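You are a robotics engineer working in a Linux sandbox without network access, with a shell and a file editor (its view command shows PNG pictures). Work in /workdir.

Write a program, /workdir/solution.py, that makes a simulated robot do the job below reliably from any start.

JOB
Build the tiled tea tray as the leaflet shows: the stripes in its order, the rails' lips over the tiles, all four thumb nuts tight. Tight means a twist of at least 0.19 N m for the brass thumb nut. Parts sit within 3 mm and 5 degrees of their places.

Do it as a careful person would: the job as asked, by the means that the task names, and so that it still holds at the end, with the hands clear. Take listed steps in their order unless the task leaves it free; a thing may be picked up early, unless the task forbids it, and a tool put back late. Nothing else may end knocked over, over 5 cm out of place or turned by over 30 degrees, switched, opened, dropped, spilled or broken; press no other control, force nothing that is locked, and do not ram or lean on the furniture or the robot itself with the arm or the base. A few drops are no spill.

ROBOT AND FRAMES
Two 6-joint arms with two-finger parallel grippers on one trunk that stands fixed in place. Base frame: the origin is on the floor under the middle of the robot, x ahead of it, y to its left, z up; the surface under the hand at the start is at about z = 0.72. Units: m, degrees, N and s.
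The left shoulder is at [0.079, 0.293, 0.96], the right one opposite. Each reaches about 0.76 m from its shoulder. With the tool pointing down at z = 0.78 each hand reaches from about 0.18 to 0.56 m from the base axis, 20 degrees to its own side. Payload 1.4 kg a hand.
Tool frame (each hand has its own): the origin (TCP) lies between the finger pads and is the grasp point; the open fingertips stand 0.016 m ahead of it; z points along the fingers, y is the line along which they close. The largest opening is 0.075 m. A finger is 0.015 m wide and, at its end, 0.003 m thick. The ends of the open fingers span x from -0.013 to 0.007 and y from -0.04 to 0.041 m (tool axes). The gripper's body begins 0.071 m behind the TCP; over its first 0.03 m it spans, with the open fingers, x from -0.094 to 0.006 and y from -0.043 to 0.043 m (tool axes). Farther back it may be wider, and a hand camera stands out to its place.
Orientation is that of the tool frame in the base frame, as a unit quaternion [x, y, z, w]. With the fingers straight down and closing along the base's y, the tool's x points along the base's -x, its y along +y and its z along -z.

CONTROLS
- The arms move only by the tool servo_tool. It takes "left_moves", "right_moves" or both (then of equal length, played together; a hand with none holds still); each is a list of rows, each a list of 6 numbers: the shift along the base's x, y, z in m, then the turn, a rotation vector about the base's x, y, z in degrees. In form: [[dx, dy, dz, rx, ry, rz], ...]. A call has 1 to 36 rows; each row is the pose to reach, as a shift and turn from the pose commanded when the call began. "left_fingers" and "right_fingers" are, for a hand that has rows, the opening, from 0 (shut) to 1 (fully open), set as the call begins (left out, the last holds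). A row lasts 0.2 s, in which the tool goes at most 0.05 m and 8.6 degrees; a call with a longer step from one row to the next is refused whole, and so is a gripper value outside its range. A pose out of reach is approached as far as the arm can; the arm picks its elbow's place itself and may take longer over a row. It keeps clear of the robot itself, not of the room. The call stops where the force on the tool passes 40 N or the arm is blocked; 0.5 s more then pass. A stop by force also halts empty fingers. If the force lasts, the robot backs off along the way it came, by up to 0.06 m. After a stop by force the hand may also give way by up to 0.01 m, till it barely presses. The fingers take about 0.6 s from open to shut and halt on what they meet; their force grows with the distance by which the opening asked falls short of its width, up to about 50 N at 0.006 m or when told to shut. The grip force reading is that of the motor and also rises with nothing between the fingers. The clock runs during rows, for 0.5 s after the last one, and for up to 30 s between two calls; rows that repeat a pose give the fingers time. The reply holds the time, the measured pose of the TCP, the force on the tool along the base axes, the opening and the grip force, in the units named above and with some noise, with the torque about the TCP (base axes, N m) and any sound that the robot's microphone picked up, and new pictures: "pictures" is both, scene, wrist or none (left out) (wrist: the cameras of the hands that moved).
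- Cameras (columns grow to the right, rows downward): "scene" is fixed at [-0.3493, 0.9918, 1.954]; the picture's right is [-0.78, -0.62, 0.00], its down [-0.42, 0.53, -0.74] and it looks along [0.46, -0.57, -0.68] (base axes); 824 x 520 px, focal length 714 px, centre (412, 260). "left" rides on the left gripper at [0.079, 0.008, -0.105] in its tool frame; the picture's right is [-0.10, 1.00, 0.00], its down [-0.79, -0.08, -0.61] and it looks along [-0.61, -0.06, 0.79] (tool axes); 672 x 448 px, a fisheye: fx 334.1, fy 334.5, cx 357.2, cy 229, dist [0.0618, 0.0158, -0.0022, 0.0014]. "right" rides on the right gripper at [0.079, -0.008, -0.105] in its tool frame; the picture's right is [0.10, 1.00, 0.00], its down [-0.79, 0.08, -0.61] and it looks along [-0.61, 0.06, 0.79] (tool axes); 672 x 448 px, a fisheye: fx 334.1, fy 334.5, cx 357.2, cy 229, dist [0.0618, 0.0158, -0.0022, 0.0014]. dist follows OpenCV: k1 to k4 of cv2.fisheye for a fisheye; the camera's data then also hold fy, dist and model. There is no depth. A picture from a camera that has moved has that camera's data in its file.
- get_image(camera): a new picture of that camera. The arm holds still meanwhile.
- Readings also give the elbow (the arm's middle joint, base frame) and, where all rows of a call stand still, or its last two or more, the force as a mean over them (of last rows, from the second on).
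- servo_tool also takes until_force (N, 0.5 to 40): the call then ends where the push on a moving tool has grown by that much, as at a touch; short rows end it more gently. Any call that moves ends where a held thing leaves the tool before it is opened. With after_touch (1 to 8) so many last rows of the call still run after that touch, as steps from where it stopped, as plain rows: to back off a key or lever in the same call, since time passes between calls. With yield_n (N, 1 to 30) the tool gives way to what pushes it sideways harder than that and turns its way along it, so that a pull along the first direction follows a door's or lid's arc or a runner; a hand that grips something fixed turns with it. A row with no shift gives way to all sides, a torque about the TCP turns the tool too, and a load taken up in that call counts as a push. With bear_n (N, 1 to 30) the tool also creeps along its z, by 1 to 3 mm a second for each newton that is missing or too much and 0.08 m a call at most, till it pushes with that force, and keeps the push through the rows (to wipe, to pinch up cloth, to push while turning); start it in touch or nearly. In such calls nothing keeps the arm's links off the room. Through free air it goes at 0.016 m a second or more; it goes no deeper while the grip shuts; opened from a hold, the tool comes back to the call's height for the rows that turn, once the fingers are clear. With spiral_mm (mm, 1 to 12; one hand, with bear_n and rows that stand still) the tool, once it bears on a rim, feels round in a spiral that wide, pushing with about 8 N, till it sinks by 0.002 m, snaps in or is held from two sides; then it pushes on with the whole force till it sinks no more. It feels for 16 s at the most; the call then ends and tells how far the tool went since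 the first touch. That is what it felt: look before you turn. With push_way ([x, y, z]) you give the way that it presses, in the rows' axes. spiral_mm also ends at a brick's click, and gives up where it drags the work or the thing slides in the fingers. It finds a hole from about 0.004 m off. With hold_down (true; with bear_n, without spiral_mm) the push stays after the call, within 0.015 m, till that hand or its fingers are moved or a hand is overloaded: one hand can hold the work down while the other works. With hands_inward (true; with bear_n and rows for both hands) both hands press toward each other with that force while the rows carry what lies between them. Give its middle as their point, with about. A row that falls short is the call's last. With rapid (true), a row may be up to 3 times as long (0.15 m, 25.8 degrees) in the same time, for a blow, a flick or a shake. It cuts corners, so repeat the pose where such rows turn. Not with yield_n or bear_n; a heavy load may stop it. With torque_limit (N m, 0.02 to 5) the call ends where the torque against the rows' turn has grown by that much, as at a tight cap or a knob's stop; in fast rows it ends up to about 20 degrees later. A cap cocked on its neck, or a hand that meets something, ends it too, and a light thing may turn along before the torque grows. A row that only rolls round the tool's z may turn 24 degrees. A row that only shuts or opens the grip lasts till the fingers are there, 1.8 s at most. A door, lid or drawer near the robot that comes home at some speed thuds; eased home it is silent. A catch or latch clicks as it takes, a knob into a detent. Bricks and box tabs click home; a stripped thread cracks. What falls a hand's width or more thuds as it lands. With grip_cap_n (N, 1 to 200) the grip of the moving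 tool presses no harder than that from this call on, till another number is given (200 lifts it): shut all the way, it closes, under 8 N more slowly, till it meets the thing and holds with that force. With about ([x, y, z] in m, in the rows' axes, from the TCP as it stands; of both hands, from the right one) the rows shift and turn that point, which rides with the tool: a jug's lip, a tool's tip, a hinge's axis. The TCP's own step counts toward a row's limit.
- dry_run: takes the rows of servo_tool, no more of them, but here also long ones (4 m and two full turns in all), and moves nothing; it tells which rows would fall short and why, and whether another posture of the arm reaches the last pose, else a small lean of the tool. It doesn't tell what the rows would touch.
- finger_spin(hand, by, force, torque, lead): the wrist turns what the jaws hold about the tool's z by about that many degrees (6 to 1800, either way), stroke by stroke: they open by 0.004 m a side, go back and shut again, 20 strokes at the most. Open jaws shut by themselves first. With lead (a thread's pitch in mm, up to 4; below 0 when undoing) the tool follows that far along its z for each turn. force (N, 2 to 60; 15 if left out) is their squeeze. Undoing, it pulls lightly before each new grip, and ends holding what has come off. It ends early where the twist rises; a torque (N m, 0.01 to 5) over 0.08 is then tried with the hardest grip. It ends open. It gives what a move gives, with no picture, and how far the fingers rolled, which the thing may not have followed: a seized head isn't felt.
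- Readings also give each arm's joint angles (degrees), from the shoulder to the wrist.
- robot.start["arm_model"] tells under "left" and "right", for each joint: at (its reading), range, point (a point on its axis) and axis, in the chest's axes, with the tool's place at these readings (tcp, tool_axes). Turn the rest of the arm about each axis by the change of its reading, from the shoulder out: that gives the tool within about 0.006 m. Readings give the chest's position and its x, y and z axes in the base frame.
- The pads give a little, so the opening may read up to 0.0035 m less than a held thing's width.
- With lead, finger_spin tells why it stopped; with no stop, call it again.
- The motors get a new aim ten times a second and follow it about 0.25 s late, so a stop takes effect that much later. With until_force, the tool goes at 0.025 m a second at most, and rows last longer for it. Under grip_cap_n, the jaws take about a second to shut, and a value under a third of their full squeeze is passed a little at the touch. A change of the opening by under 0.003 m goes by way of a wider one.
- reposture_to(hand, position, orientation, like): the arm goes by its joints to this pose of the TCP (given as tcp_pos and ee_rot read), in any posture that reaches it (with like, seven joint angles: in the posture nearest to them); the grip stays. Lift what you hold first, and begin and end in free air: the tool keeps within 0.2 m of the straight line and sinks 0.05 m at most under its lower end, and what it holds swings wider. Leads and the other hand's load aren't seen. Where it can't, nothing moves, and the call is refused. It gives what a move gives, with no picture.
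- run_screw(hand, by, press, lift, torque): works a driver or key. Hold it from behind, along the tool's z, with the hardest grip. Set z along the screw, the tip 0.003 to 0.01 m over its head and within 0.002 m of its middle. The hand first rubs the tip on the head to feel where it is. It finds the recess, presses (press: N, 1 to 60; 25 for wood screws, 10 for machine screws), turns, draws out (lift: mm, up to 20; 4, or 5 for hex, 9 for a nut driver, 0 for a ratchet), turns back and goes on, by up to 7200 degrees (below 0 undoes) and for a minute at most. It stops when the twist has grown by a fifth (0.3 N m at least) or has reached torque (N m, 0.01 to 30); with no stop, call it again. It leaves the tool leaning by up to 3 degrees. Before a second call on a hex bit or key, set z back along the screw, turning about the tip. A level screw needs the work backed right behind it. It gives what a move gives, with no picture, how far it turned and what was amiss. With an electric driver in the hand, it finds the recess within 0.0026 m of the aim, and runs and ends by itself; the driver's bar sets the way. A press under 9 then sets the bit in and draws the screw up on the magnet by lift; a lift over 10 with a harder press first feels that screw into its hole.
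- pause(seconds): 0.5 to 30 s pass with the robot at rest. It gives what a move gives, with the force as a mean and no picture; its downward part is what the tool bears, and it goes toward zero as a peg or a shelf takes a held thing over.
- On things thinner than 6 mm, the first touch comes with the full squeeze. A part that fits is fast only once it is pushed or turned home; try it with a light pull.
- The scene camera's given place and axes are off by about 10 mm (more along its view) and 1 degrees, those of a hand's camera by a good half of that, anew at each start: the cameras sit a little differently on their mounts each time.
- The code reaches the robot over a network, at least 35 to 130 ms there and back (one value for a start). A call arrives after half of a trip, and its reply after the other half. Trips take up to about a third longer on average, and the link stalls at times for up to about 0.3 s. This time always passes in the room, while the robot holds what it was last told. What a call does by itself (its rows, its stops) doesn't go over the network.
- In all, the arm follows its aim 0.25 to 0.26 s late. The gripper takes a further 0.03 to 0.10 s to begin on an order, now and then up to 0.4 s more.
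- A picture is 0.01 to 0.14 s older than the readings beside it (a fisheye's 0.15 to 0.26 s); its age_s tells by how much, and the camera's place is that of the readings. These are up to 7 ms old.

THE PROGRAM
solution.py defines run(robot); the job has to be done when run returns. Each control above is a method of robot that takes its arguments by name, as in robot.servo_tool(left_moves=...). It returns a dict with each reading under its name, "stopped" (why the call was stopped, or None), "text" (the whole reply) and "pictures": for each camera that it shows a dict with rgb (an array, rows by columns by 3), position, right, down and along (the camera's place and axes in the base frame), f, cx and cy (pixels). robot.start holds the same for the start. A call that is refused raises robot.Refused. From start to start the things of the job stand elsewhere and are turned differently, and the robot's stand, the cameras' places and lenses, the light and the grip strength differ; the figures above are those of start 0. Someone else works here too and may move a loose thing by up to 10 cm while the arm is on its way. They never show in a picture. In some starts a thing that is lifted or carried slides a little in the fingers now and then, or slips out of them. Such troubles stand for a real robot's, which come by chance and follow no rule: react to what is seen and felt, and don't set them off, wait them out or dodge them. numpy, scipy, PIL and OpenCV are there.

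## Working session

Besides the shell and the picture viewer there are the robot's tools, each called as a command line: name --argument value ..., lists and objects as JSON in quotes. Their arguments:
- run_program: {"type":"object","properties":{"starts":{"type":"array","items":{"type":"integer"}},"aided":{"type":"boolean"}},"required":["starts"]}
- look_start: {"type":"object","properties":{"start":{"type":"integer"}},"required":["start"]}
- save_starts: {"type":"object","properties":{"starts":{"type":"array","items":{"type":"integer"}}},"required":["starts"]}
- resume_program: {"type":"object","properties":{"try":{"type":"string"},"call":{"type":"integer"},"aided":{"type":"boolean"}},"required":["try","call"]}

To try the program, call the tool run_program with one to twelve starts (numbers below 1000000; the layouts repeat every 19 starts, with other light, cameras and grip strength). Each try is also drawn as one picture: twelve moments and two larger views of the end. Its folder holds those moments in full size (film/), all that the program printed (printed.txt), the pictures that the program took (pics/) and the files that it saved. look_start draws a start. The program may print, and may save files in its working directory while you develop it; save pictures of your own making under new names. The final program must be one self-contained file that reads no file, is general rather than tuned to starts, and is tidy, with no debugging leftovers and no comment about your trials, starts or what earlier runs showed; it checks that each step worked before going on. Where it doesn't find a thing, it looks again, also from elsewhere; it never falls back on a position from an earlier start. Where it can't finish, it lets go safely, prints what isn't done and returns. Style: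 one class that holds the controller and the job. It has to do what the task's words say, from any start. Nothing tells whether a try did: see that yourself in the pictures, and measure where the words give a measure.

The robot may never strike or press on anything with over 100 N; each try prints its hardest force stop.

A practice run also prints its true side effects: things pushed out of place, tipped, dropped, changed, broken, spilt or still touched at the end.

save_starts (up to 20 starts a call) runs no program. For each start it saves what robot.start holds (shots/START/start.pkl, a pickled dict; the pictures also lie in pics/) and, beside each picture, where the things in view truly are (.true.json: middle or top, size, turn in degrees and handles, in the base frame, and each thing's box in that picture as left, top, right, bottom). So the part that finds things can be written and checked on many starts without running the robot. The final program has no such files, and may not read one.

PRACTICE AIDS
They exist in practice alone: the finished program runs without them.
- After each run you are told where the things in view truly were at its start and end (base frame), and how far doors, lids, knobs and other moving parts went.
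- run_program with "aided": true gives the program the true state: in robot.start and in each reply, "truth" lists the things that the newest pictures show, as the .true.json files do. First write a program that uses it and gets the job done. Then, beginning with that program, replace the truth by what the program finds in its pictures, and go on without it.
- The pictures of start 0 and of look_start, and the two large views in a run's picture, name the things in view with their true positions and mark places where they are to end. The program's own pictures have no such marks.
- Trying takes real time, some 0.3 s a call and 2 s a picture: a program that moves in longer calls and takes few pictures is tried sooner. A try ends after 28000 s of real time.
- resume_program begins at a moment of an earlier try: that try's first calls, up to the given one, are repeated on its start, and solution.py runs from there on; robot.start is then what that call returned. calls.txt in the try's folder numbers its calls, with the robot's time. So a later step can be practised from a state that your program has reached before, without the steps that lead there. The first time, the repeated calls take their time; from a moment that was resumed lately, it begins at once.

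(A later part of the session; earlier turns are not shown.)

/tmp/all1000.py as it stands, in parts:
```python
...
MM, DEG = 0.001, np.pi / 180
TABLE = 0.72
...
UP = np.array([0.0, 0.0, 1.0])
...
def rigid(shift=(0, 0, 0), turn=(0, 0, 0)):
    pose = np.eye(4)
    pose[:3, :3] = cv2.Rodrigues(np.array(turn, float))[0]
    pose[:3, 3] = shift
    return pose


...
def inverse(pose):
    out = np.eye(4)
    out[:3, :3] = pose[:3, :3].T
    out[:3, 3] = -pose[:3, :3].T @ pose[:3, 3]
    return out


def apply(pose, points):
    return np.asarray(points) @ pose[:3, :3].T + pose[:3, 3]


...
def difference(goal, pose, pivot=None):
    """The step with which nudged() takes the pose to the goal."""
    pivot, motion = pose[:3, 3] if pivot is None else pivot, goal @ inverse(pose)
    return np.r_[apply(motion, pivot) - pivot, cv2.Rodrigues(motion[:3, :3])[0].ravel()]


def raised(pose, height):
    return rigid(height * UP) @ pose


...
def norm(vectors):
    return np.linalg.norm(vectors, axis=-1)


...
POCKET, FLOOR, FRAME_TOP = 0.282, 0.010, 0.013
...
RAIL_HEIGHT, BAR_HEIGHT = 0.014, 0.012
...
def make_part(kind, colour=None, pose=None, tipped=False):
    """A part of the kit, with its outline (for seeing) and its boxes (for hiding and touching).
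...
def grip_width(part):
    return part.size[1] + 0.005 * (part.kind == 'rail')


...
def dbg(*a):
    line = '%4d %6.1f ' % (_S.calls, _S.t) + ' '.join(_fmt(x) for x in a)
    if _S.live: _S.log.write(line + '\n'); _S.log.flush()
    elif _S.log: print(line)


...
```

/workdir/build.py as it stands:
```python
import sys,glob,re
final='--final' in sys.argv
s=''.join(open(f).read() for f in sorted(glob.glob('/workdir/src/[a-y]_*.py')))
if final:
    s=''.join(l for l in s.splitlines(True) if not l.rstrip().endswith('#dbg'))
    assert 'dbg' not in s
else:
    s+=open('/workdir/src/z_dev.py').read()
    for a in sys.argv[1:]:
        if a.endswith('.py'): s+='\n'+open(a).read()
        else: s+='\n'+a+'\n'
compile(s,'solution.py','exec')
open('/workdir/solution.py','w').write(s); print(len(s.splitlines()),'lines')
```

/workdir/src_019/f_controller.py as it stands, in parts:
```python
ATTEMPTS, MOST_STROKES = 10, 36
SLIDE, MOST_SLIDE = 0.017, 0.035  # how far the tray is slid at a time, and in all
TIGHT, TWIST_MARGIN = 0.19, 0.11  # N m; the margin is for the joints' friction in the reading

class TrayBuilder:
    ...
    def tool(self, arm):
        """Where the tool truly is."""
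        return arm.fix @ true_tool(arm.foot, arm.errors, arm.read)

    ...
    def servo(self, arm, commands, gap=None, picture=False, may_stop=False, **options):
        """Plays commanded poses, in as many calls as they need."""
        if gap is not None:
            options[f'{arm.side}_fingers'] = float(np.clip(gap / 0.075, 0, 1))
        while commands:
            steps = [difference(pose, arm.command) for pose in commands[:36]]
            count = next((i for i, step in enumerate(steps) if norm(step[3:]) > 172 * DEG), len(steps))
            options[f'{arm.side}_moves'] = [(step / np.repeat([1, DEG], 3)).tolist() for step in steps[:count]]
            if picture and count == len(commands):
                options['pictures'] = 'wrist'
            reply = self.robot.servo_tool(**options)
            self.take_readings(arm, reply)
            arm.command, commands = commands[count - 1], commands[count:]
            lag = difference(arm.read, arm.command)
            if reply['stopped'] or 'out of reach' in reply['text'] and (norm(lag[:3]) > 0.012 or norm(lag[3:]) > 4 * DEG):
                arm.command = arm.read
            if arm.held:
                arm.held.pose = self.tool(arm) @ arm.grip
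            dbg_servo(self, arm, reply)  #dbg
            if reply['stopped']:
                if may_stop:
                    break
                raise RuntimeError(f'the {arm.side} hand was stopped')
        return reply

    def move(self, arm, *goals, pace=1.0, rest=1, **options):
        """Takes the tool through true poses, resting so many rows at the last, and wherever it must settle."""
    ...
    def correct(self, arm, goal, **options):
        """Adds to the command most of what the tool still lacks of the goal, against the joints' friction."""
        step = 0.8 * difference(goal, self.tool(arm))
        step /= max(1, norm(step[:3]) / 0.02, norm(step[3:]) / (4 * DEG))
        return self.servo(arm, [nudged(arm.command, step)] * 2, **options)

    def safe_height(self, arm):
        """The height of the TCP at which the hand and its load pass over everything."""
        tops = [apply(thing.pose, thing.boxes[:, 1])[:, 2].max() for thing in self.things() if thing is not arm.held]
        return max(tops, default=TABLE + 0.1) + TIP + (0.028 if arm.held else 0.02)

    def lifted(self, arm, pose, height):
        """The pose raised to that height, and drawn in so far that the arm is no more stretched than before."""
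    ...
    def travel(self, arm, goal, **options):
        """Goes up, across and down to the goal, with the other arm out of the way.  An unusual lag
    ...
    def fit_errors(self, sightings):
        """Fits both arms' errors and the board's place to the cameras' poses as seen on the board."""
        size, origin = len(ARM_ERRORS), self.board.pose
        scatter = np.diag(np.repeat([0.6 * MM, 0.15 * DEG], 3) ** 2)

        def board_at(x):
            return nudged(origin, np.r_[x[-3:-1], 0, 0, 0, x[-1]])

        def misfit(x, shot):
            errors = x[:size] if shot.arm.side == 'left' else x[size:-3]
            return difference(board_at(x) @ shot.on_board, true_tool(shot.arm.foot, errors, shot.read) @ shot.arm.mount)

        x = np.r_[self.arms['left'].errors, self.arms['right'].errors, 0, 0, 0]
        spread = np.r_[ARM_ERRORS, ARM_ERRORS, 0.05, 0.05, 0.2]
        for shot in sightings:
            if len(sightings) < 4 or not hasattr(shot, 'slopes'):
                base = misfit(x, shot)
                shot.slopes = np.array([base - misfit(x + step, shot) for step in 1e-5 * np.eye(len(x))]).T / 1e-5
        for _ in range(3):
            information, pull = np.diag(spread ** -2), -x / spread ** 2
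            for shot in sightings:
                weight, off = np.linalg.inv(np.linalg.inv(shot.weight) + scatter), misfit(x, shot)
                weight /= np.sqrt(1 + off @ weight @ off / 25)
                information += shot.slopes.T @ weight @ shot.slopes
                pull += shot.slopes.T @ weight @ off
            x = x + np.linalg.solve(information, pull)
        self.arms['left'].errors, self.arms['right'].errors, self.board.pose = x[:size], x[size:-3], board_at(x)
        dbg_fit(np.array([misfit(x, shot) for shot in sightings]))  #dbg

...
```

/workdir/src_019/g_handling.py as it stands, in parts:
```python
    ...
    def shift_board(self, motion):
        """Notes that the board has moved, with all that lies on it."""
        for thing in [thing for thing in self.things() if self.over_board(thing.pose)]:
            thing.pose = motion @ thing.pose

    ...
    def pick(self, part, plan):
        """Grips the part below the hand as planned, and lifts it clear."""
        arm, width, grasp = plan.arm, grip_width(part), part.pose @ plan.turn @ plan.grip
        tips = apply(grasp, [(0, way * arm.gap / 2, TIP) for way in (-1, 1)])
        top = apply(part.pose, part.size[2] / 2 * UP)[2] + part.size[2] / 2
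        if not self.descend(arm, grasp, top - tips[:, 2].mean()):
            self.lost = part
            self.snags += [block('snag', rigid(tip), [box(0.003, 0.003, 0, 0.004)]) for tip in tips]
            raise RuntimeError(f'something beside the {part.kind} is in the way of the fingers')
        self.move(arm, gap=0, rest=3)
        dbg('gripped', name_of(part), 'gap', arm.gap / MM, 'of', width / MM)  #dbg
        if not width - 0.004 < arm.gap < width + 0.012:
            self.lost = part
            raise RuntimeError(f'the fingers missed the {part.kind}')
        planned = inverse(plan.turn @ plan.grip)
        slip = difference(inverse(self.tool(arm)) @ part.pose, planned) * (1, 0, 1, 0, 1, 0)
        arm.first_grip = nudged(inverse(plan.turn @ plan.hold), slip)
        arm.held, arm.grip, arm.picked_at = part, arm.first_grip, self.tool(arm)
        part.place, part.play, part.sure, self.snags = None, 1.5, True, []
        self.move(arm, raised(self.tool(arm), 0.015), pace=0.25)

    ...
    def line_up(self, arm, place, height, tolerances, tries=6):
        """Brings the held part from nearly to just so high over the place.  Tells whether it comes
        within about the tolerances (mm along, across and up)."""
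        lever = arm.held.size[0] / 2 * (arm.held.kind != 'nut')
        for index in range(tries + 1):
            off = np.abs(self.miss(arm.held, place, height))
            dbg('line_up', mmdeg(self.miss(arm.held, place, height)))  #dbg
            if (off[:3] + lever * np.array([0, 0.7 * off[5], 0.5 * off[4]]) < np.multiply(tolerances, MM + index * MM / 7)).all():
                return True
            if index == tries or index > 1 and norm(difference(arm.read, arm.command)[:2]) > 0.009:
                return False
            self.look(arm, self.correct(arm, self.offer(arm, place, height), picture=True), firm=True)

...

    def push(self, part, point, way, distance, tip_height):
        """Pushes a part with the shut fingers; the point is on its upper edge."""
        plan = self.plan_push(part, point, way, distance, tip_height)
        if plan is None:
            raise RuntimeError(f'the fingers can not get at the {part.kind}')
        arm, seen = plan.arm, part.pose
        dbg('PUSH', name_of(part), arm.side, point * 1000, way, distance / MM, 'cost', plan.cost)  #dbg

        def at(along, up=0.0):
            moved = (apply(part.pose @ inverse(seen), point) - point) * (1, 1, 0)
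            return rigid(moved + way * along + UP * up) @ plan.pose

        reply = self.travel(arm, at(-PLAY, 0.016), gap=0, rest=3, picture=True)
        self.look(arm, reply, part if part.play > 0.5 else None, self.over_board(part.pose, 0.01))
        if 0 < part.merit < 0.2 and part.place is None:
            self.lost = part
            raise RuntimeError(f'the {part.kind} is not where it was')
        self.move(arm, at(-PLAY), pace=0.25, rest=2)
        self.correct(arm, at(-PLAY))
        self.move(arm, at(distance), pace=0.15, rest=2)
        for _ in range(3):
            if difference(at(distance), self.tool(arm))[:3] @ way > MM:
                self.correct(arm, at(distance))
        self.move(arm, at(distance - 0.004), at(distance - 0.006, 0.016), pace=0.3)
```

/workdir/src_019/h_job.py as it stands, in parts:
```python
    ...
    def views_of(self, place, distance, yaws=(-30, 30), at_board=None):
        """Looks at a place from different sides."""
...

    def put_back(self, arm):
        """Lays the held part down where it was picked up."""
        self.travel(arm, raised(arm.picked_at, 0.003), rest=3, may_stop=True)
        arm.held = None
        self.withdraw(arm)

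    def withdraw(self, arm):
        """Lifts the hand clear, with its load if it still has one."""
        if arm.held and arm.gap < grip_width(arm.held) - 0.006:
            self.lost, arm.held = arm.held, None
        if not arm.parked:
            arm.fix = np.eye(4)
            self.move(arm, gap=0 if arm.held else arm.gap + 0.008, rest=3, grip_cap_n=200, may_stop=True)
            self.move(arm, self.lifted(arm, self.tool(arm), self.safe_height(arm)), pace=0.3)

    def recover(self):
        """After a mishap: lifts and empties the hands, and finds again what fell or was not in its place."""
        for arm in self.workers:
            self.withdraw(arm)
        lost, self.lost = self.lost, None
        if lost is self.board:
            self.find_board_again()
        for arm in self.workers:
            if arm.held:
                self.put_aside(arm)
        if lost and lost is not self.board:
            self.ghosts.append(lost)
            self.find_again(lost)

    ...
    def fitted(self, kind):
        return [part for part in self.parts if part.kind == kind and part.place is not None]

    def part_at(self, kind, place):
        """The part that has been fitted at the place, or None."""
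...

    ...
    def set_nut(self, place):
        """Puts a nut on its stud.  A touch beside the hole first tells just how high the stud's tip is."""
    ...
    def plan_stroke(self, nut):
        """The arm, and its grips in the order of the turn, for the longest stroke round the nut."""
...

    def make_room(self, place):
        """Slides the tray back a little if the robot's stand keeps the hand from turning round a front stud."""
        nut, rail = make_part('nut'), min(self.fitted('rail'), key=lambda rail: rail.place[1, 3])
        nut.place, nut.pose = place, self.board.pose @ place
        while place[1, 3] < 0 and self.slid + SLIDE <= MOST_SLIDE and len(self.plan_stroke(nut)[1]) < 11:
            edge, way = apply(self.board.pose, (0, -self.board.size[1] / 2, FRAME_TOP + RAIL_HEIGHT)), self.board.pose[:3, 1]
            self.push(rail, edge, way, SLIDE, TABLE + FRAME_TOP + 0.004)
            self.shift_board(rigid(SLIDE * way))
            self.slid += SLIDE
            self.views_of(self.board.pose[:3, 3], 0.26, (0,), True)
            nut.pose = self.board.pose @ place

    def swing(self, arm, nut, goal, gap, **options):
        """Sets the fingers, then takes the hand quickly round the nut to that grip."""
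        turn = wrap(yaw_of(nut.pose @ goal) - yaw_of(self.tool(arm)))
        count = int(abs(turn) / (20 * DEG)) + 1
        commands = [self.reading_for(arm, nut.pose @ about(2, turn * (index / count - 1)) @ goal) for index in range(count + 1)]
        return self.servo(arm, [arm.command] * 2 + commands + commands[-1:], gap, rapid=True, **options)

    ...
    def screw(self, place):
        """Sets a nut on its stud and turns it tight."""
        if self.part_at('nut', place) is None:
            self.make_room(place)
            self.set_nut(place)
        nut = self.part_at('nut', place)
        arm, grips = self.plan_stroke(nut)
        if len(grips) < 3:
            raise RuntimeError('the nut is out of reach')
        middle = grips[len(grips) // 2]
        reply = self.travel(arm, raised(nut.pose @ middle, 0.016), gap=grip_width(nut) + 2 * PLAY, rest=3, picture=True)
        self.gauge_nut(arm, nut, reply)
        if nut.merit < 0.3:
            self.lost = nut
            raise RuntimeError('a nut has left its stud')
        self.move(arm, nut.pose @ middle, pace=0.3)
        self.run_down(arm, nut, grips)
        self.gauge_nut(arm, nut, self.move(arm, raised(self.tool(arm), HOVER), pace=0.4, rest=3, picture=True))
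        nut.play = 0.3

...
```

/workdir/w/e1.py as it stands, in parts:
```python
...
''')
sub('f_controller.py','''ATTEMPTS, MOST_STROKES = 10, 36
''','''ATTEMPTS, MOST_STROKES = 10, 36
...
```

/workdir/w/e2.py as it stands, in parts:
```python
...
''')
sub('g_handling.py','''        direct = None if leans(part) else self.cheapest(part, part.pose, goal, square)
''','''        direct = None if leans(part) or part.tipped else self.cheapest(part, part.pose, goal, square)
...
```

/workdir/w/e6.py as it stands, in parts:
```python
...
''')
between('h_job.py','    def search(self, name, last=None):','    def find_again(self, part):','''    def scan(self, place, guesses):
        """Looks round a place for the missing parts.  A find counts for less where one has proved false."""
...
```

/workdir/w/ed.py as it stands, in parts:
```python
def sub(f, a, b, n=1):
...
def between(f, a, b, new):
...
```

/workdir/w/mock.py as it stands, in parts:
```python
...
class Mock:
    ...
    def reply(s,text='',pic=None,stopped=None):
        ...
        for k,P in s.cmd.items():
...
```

View /workdir/w/a.png

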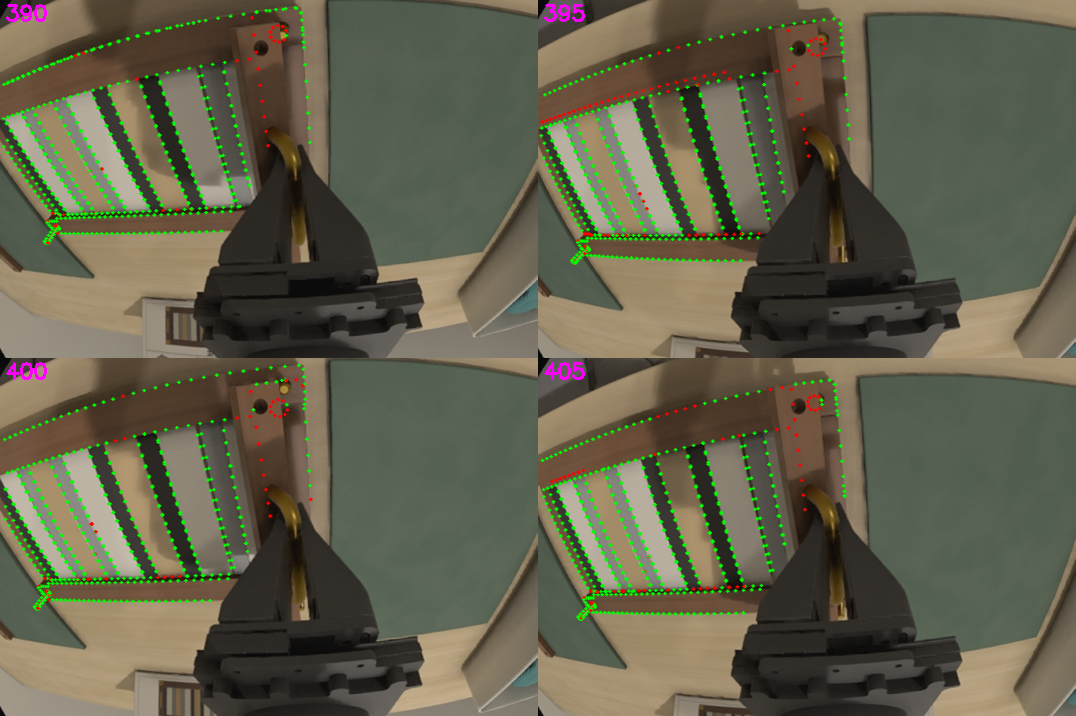

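```bash
cd /workdir/w; cat > e20.py <<'E'
from ed import *
sub('g_handling.py', """        top = apply(part.pose, part.size[2] / 2 * UP)[2] + part.size[2] / 2
""", """        along = apply(inverse(part.pose), tips)[:, 0].mean()
        top = apply(part.pose, (along, 0, part.size[2] / 2))[2] + part.size[2] / 2
""")
sub('g_handling.py', '''    def push(self, part, point, way, distance, tip_height):
        """Pushes a part with the shut fingers; the point is on its upper edge."""''',
'''    def push(self, part, point, way, distance, tip_height, tries=3):
        """Pushes a part with the shut fingers, harder with each try and without bearing down on it.
        The point is on its upper edge.  Returns how far the fingers have pushed."""''')
sub('g_handling.py', """        for _ in range(3):
            if difference(at(distance), self.tool(arm))[:3] @ way > MM:
                self.correct(arm, at(distance))
        self.move(arm, at(distance - 0.004), at(distance - 0.006, 0.016), pace=0.3)""",
"""        for index in range(tries + 1):
            pushed = difference(self.tool(arm), at(0))[:3] @ way
            if index == tries or pushed > distance - MM or norm(arm.force) > MOST_PUSH:
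                break
            self.correct(arm, at(distance, max(arm.force[2] - 3, 0) / STIFFNESS))
        self.move(arm, at(pushed - 0.004), at(pushed - 0.006, 0.016), pace=0.3)
        return pushed""")
sub('f_controller.py', """SLIDE, MOST_SLIDE = 0.017, 0.035  # how far the tray is slid at a time, and in all
""", """SLIDE, MOST_SLIDE = 0.017, 0.04  # how far the tray is slid at a time, and in all
MOST_PUSH, STIFFNESS = 28, 2000  # N, and N/m of an arm up and down
""")
between('h_job.py', "    def make_room(self, place):", "    def swing(self", '''    def make_room(self, place):
        """Slides the tray back a little if the robot's stand keeps the hand from turning round a front stud."""
        nut = self.part_at('nut', place) or make_part('nut')
        rail = min(self.fitted('rail'), key=lambda rail: rail.place[1, 3])
        for _ in range(4):
            nut.place, nut.pose = place, self.board.pose @ place
            before, distance = self.board.pose, min(SLIDE, MOST_SLIDE - self.slid)
            if place[1, 3] > 0 or distance < 0.006 or len(self.plan_stroke(nut)[1]) > 10:
                return
            edge, way = apply(before, (0, -self.board.size[1] / 2, FRAME_TOP + RAIL_HEIGHT)), before[:3, 1]
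            self.shift_board(rigid(way * self.push(rail, edge, way, distance, TABLE + FRAME_TOP + 0.005, 9)))
            self.views_of(self.board.pose[:3, 3], 0.26, (0,), True)
            self.slid += difference(self.board.pose, before)[:3] @ way
            dbg('SLID', self.slid / MM)  #dbg

''')
sub('h_job.py', """        if self.part_at('nut', place) is None:
            self.make_room(place)
            self.set_nut(place)""", """        self.make_room(place)
        if self.part_at('nut', place) is None:
            self.set_nut(place)""")
sub('f_controller.py', """            if reply['stopped']:
                if may_stop:
                    break
                raise RuntimeError(f'the {arm.side} hand was stopped')
        return reply
""", """            if self.slipped(arm) and not may_stop:
                raise RuntimeError(f'the {arm.held.kind} has slipped')
            if reply['stopped']:
                if may_stop:
                    break
                raise RuntimeError(f'the {arm.side} hand was stopped')
        return reply

    def slipped(self, arm):
        \"\"\"Whether the held part has fallen, or hangs by a mere edge or by its handle.\"\"\"
        return arm.held and arm.gap < grip_width(arm.held) - 0.006
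""")
between('h_job.py', "    def put_back(self, arm):", "    def recover(self", '''    def put_back(self, arm):
        """Lays the held part down where it was picked up; one that has slipped hangs lower."""
        self.travel(arm, raised(arm.picked_at, 0.015 if self.slipped(arm) else 0.003), rest=3, may_stop=True)
        arm.held = None
        self.withdraw(arm)

    def withdraw(self, arm):
        """Lifts the hand clear, with its load if it still has that fast."""
        if self.slipped(arm):
            self.lost = arm.held
            if arm.gap > 0.003:
                self.put_back(arm)
            arm.held = None
        if not arm.parked:
            arm.fix = np.eye(4)
            self.move(arm, gap=0 if arm.held else arm.gap + 0.008, rest=3, grip_cap_n=200, may_stop=True)
            self.move(arm, self.lifted(arm, self.tool(arm), self.safe_height(arm)), pace=0.3)

''')
E
cat ed.py; python e20.py; cd ..; grep -B3 -A6 "TROUBLE the .* hand was stopped" runs/019_start128/log.txt runs/019_start121/log.txt | cut -d/ -f3 | cut -c1-160 | head -70
```

```text
def sub(f, a, b, n=1):
    f='/workdir/src/'+f+('' if f.endswith('.py') else '.py')
    s=open(f).read(); assert s.count(a)>=1, (f,a); assert n==0 or s.count(a)==n, (f,a,s.count(a)); open(f,'w').write(s.replace(a,b))
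def between(f, a, b, new):
    f='/workdir/src/'+f+('' if f.endswith('.py') else '.py')
    s=open(f).read(); assert s.count(a)==1,(a,s.count(a)); i=s.index(a); j=len(s) if b is None else s.index(b,i+1); open(f,'w').write(s[:i]+new+s[j:])
log.txt-  31  149.5 gripped tile-white gap 29.20 of 30.00
log.txt-  32  150.7    . l [409.2 214.1 761.0 -0.5] lag [0.4 0.1 -1.6 0.0 -0.0 -0.0] F [-0.8 -0.7 -3.0] Mz 0.00 G 56 gap 29.2    
log.txt-  33  153.4    . l [450.3 110.7 779.0 0.7] lag [-0.0 0.0 -0.0 0.0 0.0 0.0] F [-4.3 1.9 -0.3] Mz 0.00 G 31 gap 0.1 stopped in row 11 (left hand): the hel
log.txt:  33  153.4 TROUBLE the left hand was stopped
log.txt-  34  155.2    . l [449.6 110.8 778.3 0.7] lag [-0.7 0.1 -0.7 -0.0 0.2 -0.0] F [3.1 -0.8 -0.6] Mz 0.01 G 0 gap 7.8    
log.txt-  35  156.6    . l [449.7 112.0 806.6 0.7] lag [0.0 0.8 -1.1 0.0 -0.2 0.0] F [1.7 -0.4 -1.7] Mz -0.05 G 0 gap 7.8    
log.txt-  36  160.3    . l [451.2 124.6 846.1 -53.7] lag [0.1 -0.2 -0.7 0.2 0.3 0.0] F [2.5 -0.7 -0.5] Mz 0.04 G 43 gap 0.0   PIC 
log.txt-  36  160.3 look [1.4 1.3 0.0 0.1 0.2 0.2] fix [1.4 1.3 0.0 0.1 0.2 0.2] share 0.70
log.txt-  37  164.1    . l [447.6 102.7 847.2 5.7] lag [0.8 -0.2 -0.1 0.0 -0.2 -0.2] F [-1.4 0.5 0.3] Mz -0.06 G 43 gap 0.0   PIC 
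log.txt-  37  164.1 look [-1.0 -0.1 -0.3 -0.3 -0.3 -0.0] fix [0.5 1.1 -0.3 -0.3 -0.1 0.2] share 0.76
--
log.txt- 108  295.8 gripped tile-black gap 14.90 of 16.00
log.txt- 109  296.9    . l [565.1 330.4 758.0 -0.9] lag [-0.5 -0.1 -3.2 0.0 0.1 -0.0] F [5.2 -0.3 -1.7] Mz -0.01 G 56 gap 14.9    
log.txt- 110  299.9    . l [503.0 94.3 815.0 -0.1] lag [0.0 0.0 0.0 0.0 0.0 0.0] F [-1.0 0.3 -0.5] Mz 0.03 G 42 gap 0.2 stopped in row 12 (left hand): the held 
log.txt: 110  299.9 TROUBLE the left hand was stopped
log.txt- 111  302.2    . l [502.6 96.5 814.3 0.2] lag [-0.4 2.2 -0.7 0.1 0.1 0.2] F [-0.9 0.4 -0.6] Mz 0.00 G 0 gap 8.0    
log.txt- 112  303.4    . l [501.5 100.7 833.4 0.3] lag [1.6 2.7 -0.2 -0.0 -0.0 0.1] F [5.8 -2.8 0.0] Mz 0.02 G 0 gap 8.0    
log.txt- 113  307.0    . l [508.5 110.7 846.3 -52.7] lag [1.1 3.5 -0.7 0.2 -0.2 0.3] F [4.6 -1.4 1.0] Mz 0.02 G 43 gap 0.0   PIC 
log.txt- 113  307.0 look [0.5 1.7 -0.0 -0.1 -0.1 0.2] fix [0.5 1.7 -0.0 -0.1 -0.1 0.2] share 0.72
log.txt- 114  310.9    . l [505.7 85.6 848.7 6.4] lag [1.5 0.8 1.1 0.3 -0.4 -0.2] F [-2.2 1.7 0.2] Mz -0.03 G 43 gap 0.0   PIC 
log.txt- 114  310.9 look [0.3 -0.8 -0.3 -0.0 0.2 -0.1] fix [0.8 1.0 -0.3 -0.1 0.1 0.1] share 0.79
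--
log.txt- 312  798.9 gripped bar gap 22.20 of 23.00
log.txt- 313  800.1    . r [532.9 -355.3 763.8 2.2] lag [-1.6 0.8 -3.2 -0.1 0.4 -0.0] F [3.0 0.4 -3.2] Mz 0.00 G 56 gap 22.2    
log.txt- 314  802.7    . r [544.5 -139.9 819.8 1.9] lag [0.0 0.0 0.0 0.0 0.0 0.0] F [6.3 2.1 -0.6] Mz -0.04 G 43 gap 0.0 stopped in row 11 (right hand): the hel
log.txt: 314  802.7 TROUBLE the right hand was stopped
log.txt- 315  804.1    . r [544.5 -142.5 819.1 1.6] lag [0.0 -2.6 -0.7 -0.0 0.0 -0.4] F [4.1 0.6 -1.3] Mz 0.01 G 0 gap 8.0    
log.txt- 316  805.9    . r [544.6 -144.6 874.9 1.5] lag [-0.2 -1.8 0.3 0.0 -0.2 -0.1] F [-0.2 0.4 -2.0] Mz -0.02 G 0 gap 8.0    
log.txt- 317  808.6    . r [542.1 -148.4 841.0 -12.3] lag [0.8 -2.9 2.2 -0.3 -0.3 -0.3] F [-0.5 -0.3 1.1] Mz -0.02 G 43 gap 0.0   PIC 
log.txt- 317  808.6 look [-0.2 1.1 -0.1 -0.0 0.0 0.1] fix [-0.2 1.1 -0.1 -0.0 0.0 0.1] share 0.81
log.txt- 318  812.5    . r [552.2 -150.0 840.2 48.0] lag [1.8 -1.7 1.2 0.0 -0.6 -0.4] F [-5.4 -1.2 -0.6] Mz -0.02 G 43 gap 0.0   PIC 
log.txt- 318  812.5 look [0.2 -1.1 0.1 0.0 -0.0 -0.1] fix [0.0 0.0 0.0 0.0 0.0 0.0] share None
--
log.txt- 549 1491.7 gripped nut gap 24.90 of 25.60
log.txt- 550 1492.9    . r [468.6 -4.3 779.0 32.6] lag [-0.4 0.1 0.0 0.0 -0.0 0.1] F [9.3 6.7 -1.4] Mz -0.01 G 56 gap 24.9    
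log.txt- 551 1496.7    . r [548.1 -160.0 826.5 -13.1] lag [0.0 0.0 0.0 0.0 0.0 0.0] F [-0.5 -0.6 -1.0] Mz 0.03 G 42 gap 0.2 stopped in row 16 (right hand): the 
log.txt: 551 1496.7 TROUBLE the right hand was stopped
log.txt- 552 1498.1    . r [548.3 -159.9 827.0 -13.1] lag [0.2 0.1 0.5 0.0 0.0 0.0] F [-3.0 -1.7 -0.7] Mz 0.00 G 0 gap 8.2    
log.txt- 553 1500.1    . r [542.9 -161.0 854.8 -13.1] lag [0.3 0.7 -0.1 0.1 -0.2 0.0] F [-1.9 -0.7 -0.9] Mz 0.02 G 0 gap 8.2    
log.txt- 554 1502.3    . r [538.0 -148.6 844.1 -12.1] lag [-1.0 0.2 -0.4 -0.0 0.1 0.3] F [5.3 1.1 0.0] Mz -0.01 G 43 gap 0.0   PIC 
log.txt- 554 1502.3 look [1.2 -0.9 -1.4 0.1 0.3 -0.0] fix [1.2 -0.9 -1.4 0.1 0.3 -0.0] share 0.79
log.txt- 555 1506.4    . r [537.6 -152.4 846.8 48.1] lag [0.5 0.0 0.9 -0.0 -0.0 -0.1] F [-2.5 -1.7 -1.3] Mz 0.00 G 43 gap 0.0   PIC 
log.txt- 555 1506.4 look [-0.4 -1.2 0.6 0.1 -0.3 -0.3] fix [0.7 -2.1 -0.7 0.2 0.0 -0.4] share 0.71
--
log.txt- 259  585.0 gripped tile-black gap 14.60 of 16.00
log.txt- 260  586.2    . l [526.2 333.5 757.8 0.1] lag [-1.2 -0.1 -2.7 0.0 0.2 -0.1] F [-0.3 0.7 -1.5] Mz 0.02 G 60 gap 14.6    
log.txt- 261  588.4    . l [541.7 247.6 812.4 0.0] lag [0.0 -0.0 -0.0 0.0 0.0 0.0] F [6.8 -0.4 -1.1] Mz 0.04 G 46 gap 0.0 stopped in row 8 (left hand): the held
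log.txt: 261  588.4 TROUBLE the left hand was stopped
log.txt- 262  590.3    . l [541.4 247.7 812.2 0.0] lag [-0.3 0.1 -0.2 0.1 0.0 0.0] F [0.0 0.6 -0.7] Mz -0.03 G 0 gap 8.1    
log.txt- 263  591.6    . l [541.2 247.5 836.1 -0.1] lag [-0.3 -0.3 0.3 0.0 0.1 -0.1] F [-0.1 -0.3 -1.2] Mz 0.01 G 0 gap 8.1    
log.txt- 264  594.7    . l [556.9 252.8 831.7 -35.6] lag [0.2 -1.1 1.3 -0.2 -0.2 -0.0] F [-5.5 0.0 -0.3] Mz 0.02 G 45 gap 0.3   PIC 
log.txt- 264  594.7 look [0.0 0.0 0.0 0.0 0.0 0.0] fix [0.0 0.0 0.0 0.0 0.0 0.0] share None
log.txt- 265  598.6    . l [560.8 242.3 832.6 23.9] lag [0.8 -1.8 2.1 0.0 -0.3 -0.3] F [-3.9 0.4 0.2] Mz -0.01 G 46 gap 0.3   PIC 
log.txt- 265  598.6 look [-0.0 0.0 -0.0 0.0 0.0 0.0] fix [0.0 0.0 -0.0 0.0 0.0 0.0] share None
--
log.txt- 356  865.5 gripped bar gap 22.00 of 23.00
log.txt- 357  866.8    . l [463.7 29.3 773.6 -89.1] lag [0.8 -1.3 -2.0 0.1 -0.1 -0.1] F [-1.1 -0.3 -2.1] Mz 0.02 G 60 gap 22.0    
log.txt- 358  869.1    . l [458.2 60.1 814.8 -69.6] lag [-0.0 0.0 0.0 0.0 0.0 0.0] F [-4.1 2.7 0.1] Mz 0.01 G 46 gap 0.0 stopped in row 8 (left hand): the held 
log.txt: 358  869.1 TROUBLE the left hand was stopped
log.txt- 359  870.4    . l [457.8 60.1 814.1 -69.6] lag [-0.4 0.0 -0.7 0.0 0.0 0.0] F [2.4 -0.9 0.5] Mz 0.00 G 0 gap 8.2    
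log.txt- 360  872.5    . l [455.9 62.3 868.1 -69.6] lag [-0.4 0.8 -2.4 0.2 0.1 -0.0] F [2.7 -1.7 0.0] Mz -0.04 G 0 gap 8.2    
log.txt- 361  875.0    . l [456.8 50.5 831.3 -62.9] lag [0.2 0.7 -0.2 0.5 -0.0 -0.3] F [4.2 -2.8 0.2] Mz -0.01 G 46 gap 0.2   PIC 
log.txt- 361  875.0 look [0.4 -1.1 -0.2 0.1 0.1 -0.1] fix [0.4 -1.1 -0.2 0.1 0.1 -0.1] share 0.69
log.txt- 362  879.3    . l [454.3 39.6 830.9 -3.1] lag [-0.4 -1.1 -1.0 -0.4 0.2 -0.4] F [0.2 -1.4 -0.2] Mz -0.05 G 46 gap 0.2   PIC 
log.txt- 362  879.3 look [0.0 -0.1 0.1 -0.0 0.1 -0.1] fix [0.4 -1.2 -0.1 0.0 0.2 -0.2] share 0.68
```

```bash
cd /workdir; for f in runs/01[2457]_start*/log.txt runs/019_start*/log.txt; do awk -v f=$(basename $(dirname $f)) '/gripped/{g=$4} /stopped in row.*(the hel|the held)/{n++; d=g; w=1} /scan/{ if(w){ sub(/.*found/,""); printf "%s drop %s ->%s\n", f, d, substr($0,1,70); w=0}}' $f; done
```

```text
012_start63 drop tile-white -> 192  476.5 scan [531.2 234.9 720.0] missing []
012_start63 drop tile-white -> 202  495.9 scan [490.2 359.8 720.0] missing []
012_start67 drop tile-white ->  38  165.3 scan [458.5 225.8 720.0] missing [('nut', None)]
012_start67 drop tile-black -> 240  614.6 scan [573.0 200.2 720.0] missing [('nut', None)]
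012_start73 drop tile-grey -> 202  541.6 scan [560.3 -69.9 720.0] missing [('nut', None)]
014_start87 drop tile-white -> 224  596.9 scan [427.2 -201.0 720.0] missing []
014_start91 drop tile-white -> 178  505.2 scan [445.2 357.5 720.0] missing [('bar', None)]
015_start106 drop tile-beige -> 188  444.0 scan [436.9 -65.0 720.0] missing []
017_start110 drop tile-grey -> tile-grey [433.1 281.2 727.8 0.2] 0.92 missing []
017_start110 drop bar -> bar [527.5 -255.3 728.3 -2.0] 0.82 missing []
017_start112 drop nut -> nut [446.3 -458.4 717.0 0.0] 0.60 missing []
017_start113 drop tile-black -> missing [('tile', 'black')]
017_start113 drop tile-black -> tile-black [325.1 252.8 728.4 1.7] 0.81 missing []
017_start115 drop tile-white -> tile-white [584.5 -38.9 728.4 139.4] 0.93 missing []
017_start117 drop tile-grey -> tile-grey [663.1 336.3 719.5 107.8] 0.70 missing []
017_start117 drop tile-grey -> missing [('tile', 'grey')]
019_start121 drop tile-black -> tile-black [589.2 323.8 727.5 -0.4] 0.74 missing []
019_start121 drop bar -> bar [458.8 8.3 740.0 -91.0] 0.76 missing []
019_start128 drop tile-white -> tile-white [440.9 197.2 727.2 6.0] 0.93 missing []
019_start128 drop tile-black -> missing [('tile', 'black')]
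019_start128 drop bar -> bar [593.6 -295.7 729.0 173.3] 0.76 missing []
019_start128 drop nut -> nut [581.2 -197.2 723.5 9.3] 0.70 missing []
```

```bash
cd /workdir; cat src/b_kit.py; cat w/x12.py
```

```text
# ---------------------------------------------------------------- the kit
# A part's frame has its origin in the middle of its underside, x along its length and z up.
# Colours are log brightness, pink against green and blue against yellow, relative to the table's wood.

COLOURS = {'walnut': (-0.75, 0.17, -0.02), 'mat': (-0.62, -0.24, 0.11), 'brass': (-0.5, -0.43, -0.9),
           'white': (0.33, 0.04, 0.20), 'beige': (0.08, 0.01, -0.05), 'grey': (-0.02, 0.05, 0.26),
           'black': (-1.05, 0.06, 0.20)}
WIDTHS = {'white': 0.030, 'beige': 0.030, 'grey': 0.016, 'black': 0.016}
STRIPES = ('white', 'grey', 'white', 'black', 'beige', 'black',
           'white', 'grey', 'beige', 'grey', 'white', 'black')  # the leaflet's, left to right
KIT = [('tile', colour) for colour in STRIPES] + [('rail', None)] * 2 + [('bar', None)] * 2 + [('nut', None)] * 4
TILE_LENGTH, TILE_HEIGHT = 0.140, 0.010
POCKET, FLOOR, FRAME_TOP = 0.282, 0.010, 0.013
STUD_U, STUD_V, STUD_TOP, STUD_RADIUS = 0.153, 0.0825, 0.052, 0.0025
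STUDS = [(u * STUD_U, v * STUD_V) for u in (-1, 1) for v in (-1, 1)]
RAIL_HEIGHT, BAR_HEIGHT = 0.014, 0.012
NUT_RADIUS, NUT_HEIGHT, NUT_RIM, NUT_BOSS = 0.0128, 0.014, 0.009, 0.007  # the boss, below the rim, by its radius
NUT_MIDDLE = NUT_HEIGHT - NUT_RIM / 2
MAT_HEIGHT = 0.008
HOLES = {'rail': (-STUD_U, STUD_U), 'bar': (-STUD_V, STUD_V), 'nut': (0.0,)}
CATCH = {'rail': 0.0018, 'bar': 0.0023, 'nut': 0.0013}  # how far off a hole still finds a stud's pointed tip


def polygon(corners, z, drop, colour, group=0):
    """Samples along a face's outline, given anticlockwise, with a wall of that drop below it.

    A row is: point (3), outward normal (3), drop, colour (3), group.  Sides along x are in
    the given group, sides along y in the next; negative groups are faint edges."""
    corners, rows = np.array(corners, float), []
    for a, b, wall in zip(corners, np.roll(corners, -1, 0), np.broadcast_to(drop, len(corners))):
        length, way = norm(b - a), unit(b - a)
        if length > 0.008:
            for s in np.linspace(0.0025, length - 0.0025, int(max(5, length / 0.008))):
                rows.append([*(a + s * way), z, way[1], -way[0], 0, wall, *COLOURS[colour],
                             group + (abs(way[1]) > 0.7)])
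    return np.array(rows)


def rectangle(half_x, half_y, y=0.0):
    return [(-half_x, y - half_y), (half_x, y - half_y), (half_x, y + half_y), (-half_x, y + half_y)]


def circle(x, y, z, radius, drop, colour, group, count=10):
    """Samples on a rim, as polygon() gives them; a negative radius makes it a hole."""
    return np.array([[x + radius * np.cos(a), y + radius * np.sin(a), z, np.cos(a), np.sin(a), 0,
                      drop, *COLOURS[colour], group] for a in np.arange(count) * 2 * np.pi / count])


NUT_UNDERSIDE = np.vstack([circle(0, 0, NUT_HEIGHT - NUT_RIM, NUT_RADIUS, -NUT_RIM, 'brass', 0, 24),
                           circle(0, 0, 0, -0.0029, 0, 'brass', 1, 8)])


def box(half_x, half_y, low, high, x=0.0, y=0.0):
    return [(x - half_x, y - half_y, low), (x + half_x, y + half_y, high)]


def make_part(kind, colour=None, pose=None, tipped=False):
    """A part of the kit, with its outline (for seeing) and its boxes (for hiding and touching).
    A tile or bar that is tipped lies on its side, with its top toward y.  A part's play is by how
    many mm its pose may be off; its merit is how clearly it was last seen."""
    if kind == 'tile':
        size = (TILE_LENGTH, TILE_HEIGHT, WIDTHS[colour]) if tipped else (TILE_LENGTH, WIDTHS[colour], TILE_HEIGHT)
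        outline = [polygon(rectangle(size[0] / 2, size[1] / 2), size[2], size[2], colour)]
        boxes = [box(size[0] / 2, size[1] / 2, 0, size[2])]
    elif kind == 'rail':
        size, end, lip, side = (0.330, 0.023, RAIL_HEIGHT), 0.165, 0.141, 0.0115
        corners = [(-end, -side), (end, -side), (end, side), (lip, side), (lip, side + 0.005),
                   (-lip, side + 0.005), (-lip, side), (-end, side)]
        drops = np.where(np.arange(8) == 4, 0.006, RAIL_HEIGHT)
        outline = [polygon(corners, RAIL_HEIGHT, drops, 'walnut')]
        outline += [circle(x, 0, RAIL_HEIGHT, -0.00355, 0, 'walnut', 2) for x in (-STUD_U, STUD_U)]
        boxes = [box(end, side, 0, RAIL_HEIGHT), box(lip, 0.0025, 0.008, RAIL_HEIGHT, y=side + 0.0025)]
    elif kind == 'bar' and tipped:
        size = (0.188, BAR_HEIGHT, 0.023)
        outline = [polygon(rectangle(0.094, BAR_HEIGHT / 2), 0.023, 0.023, 'walnut'),
                   polygon(rectangle(0.028, 0.003, y=0.029), 0.0125, 0, 'brass', 2)]
        boxes = [box(0.094, BAR_HEIGHT / 2, 0, 0.023), box(0.04, 0.013, 0.008, 0.0125, y=0.019)]
    elif kind == 'bar':
        size = (0.188, 0.023, BAR_HEIGHT)
        outline = [polygon(rectangle(0.094, 0.0115), BAR_HEIGHT, BAR_HEIGHT, 'walnut')]
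        outline += [circle(x, 0, BAR_HEIGHT, -0.0039, 0, 'walnut', 2) for x in (-STUD_V, STUD_V)]
        boxes = [box(0.094, 0.0115, 0, BAR_HEIGHT), box(0.045, 0.004, 0.033, 0.041)]
        boxes += [box(0.004, 0.004, BAR_HEIGHT, 0.041, x=x) for x in (-0.042, 0.042)]
    elif kind == 'nut':
        size = (2 * NUT_RADIUS, 2 * NUT_RADIUS, NUT_HEIGHT)
        outline = [circle(0, 0, NUT_HEIGHT, NUT_RADIUS, NUT_RIM, 'brass', 0, 24),
                   circle(0, 0, NUT_HEIGHT, -0.0029, 0, 'brass', 1, 8)]
        boxes = [box(x * NUT_RADIUS, y * NUT_RADIUS, NUT_HEIGHT - NUT_RIM, NUT_HEIGHT)
                 for x, y in ((0.9, 0.42), (0.42, 0.9), (0.7, 0.7))] + [box(0.005, 0.005, 0, NUT_HEIGHT)]
    else:
        size = (0.330, 0.188, FRAME_TOP)
        outline = [polygon(rectangle(0.165, 0.094), FRAME_TOP, FRAME_TOP, 'walnut'),
                   polygon(rectangle(0.035, 0.009, y=-0.056), FLOOR + 0.0002, 0, 'white', 2),
                   polygon(rectangle(0.141, 0.071)[::-1], FRAME_TOP, FRAME_TOP - FLOOR, 'walnut', -2)]
        outline += [circle(x, y, STUD_TOP, STUD_RADIUS, 0, 'brass', -1, 12) for x, y in STUDS]
        boxes = [box(0.165, 0.094, 0, FLOOR)]
        boxes += [box(0.165, 0.0115, 0, FRAME_TOP, y=y) for y in (-STUD_V, STUD_V)]
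        boxes += [box(0.012, 0.094, 0, FRAME_TOP, x=x) for x in (-STUD_U, STUD_U)]
        boxes += [box(STUD_RADIUS, STUD_RADIUS, FLOOR, STUD_TOP, x, y) for x, y in STUDS]
    return Record(kind=kind, colour=colour, size=np.array(size), outline=np.vstack(outline),
                  boxes=np.array(boxes), pose=pose, tipped=tipped, place=None, merit=0.0, sure=False,
                  play=0.0 if kind == 'board' else 1.5, sided=kind == 'rail' or kind == 'bar' and tipped)


def stripe_place(index):
    """A tile's pose on the board; the pocket's slack is shared between the gaps and the two ends."""
    widths = [WIDTHS[colour] for colour in STRIPES]
    u = sum(widths[:index]) + widths[index] / 2 - sum(widths) / 2 + (index - 5.5) * 0.35 * MM
    return flat_pose(u, 0, FLOOR, np.pi / 2)
_keep, _persist = _Spy.keep, TrayBuilder.persist
_S.begun = 0
def _capped(self, name, k, r):
    _keep(self, name, k, r)
    if _S.t > 2400 or _S.t - _S.begun > 520: raise SystemError('time cap')
def _timed(self, *a):
    _S.begun = _S.t
    return _persist(self, *a)
_Spy.keep, TrayBuilder.persist = _capped, _timed
```

```bash
cd /workdir; python build.py w/x12.py; cat w/mock2.py | head -60; cd w; OMP_NUM_THREADS=1 timeout 500 python mock2.py 017_start115 2>&1 | tail -15 | cut -c1-200
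```

```text
2753 lines
"mock on a cached survey: python mock2.py RUN [steps]"
from mock import *
import mock
def cworld(run):
    st,_,_=pickle.load(open('/workdir/cache/%s.pkl'%run,'rb'))
    b=TrayBuilder.__new__(TrayBuilder); vars(b).update(st); b.lost=None; b.ghosts=[]; b.snags=[]; b.slid=0.
    for i,p in enumerate(b.parts):
        b.parts[i]=make_part(p.kind,p.colour,p.pose)
    for k,name in enumerate(b.missing()):
        print('missing',name)
        b.parts.append(make_part(*name,pose=b.board.pose@flat_pose(.25 if name[0]!='tile' else -.05,-.13-.04*k,0,0)))
    for p in b.parts: p.merit=.8
    for a in b.arms.values(): a.sure_fix=a.fix=np.eye(4)
    b.board=make_part('board',pose=b.board.pose); b.robot=Mock(b); return b
if __name__=='__main__':
    S.log=True
    b=cworld(sys.argv[1]); t=time.time()
    try: b.carry_on(eval(sys.argv[2]) if len(sys.argv)>2 else range(1,22))
    except Exception as e: print('FAILED',repr(e))
    finally: print('calls',b.robot.n,'pics',b.robot.pics,'sim',b.robot.t,'cpu',time.time()-t)
 460  992.8 NUT 0.80 [0.0 0.0 6.4]
 462  998.8 NUT 0.80 [0.0 0.0 5.8]
 464 1004.8 NUT 0.80 [0.0 0.0 5.2]
 466 1010.8 NUT 0.80 [0.0 0.0 4.6]
 468 1016.8 NUT 0.80 [0.0 0.0 4.0]
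 470 1022.8 NUT 0.80 [0.0 0.0 3.4]
 472 1028.8 NUT 0.80 [0.0 0.0 2.8]
 474 1034.8 NUT 0.80 [0.0 0.0 2.2]
 476 1040.8 NUT 0.80 [0.0 0.0 1.6]
 478 1046.8 NUT 0.80 [0.0 0.0 1.0]
 480 1052.8 NUT 0.80 [0.0 0.0 0.4]
 482 1058.8 NUT 0.80 [0.0 0.0 0.0]
 487 1066.2 TWIST idle 0.03 [37.0]
 489 1069.0 NUT 0.80 [0.0 0.0 0.0]
calls 489 pics 248 sim 1069.0000000000011 cpu 127.34861421585083
```

```bash
cd /workdir; sed -i 's/_S.begun > 520/_S.begun > 700/' w/x12.py; python build.py w/x12.py; rm -rf src_020; cp -r src src_020
```

```text
2753 lines
```

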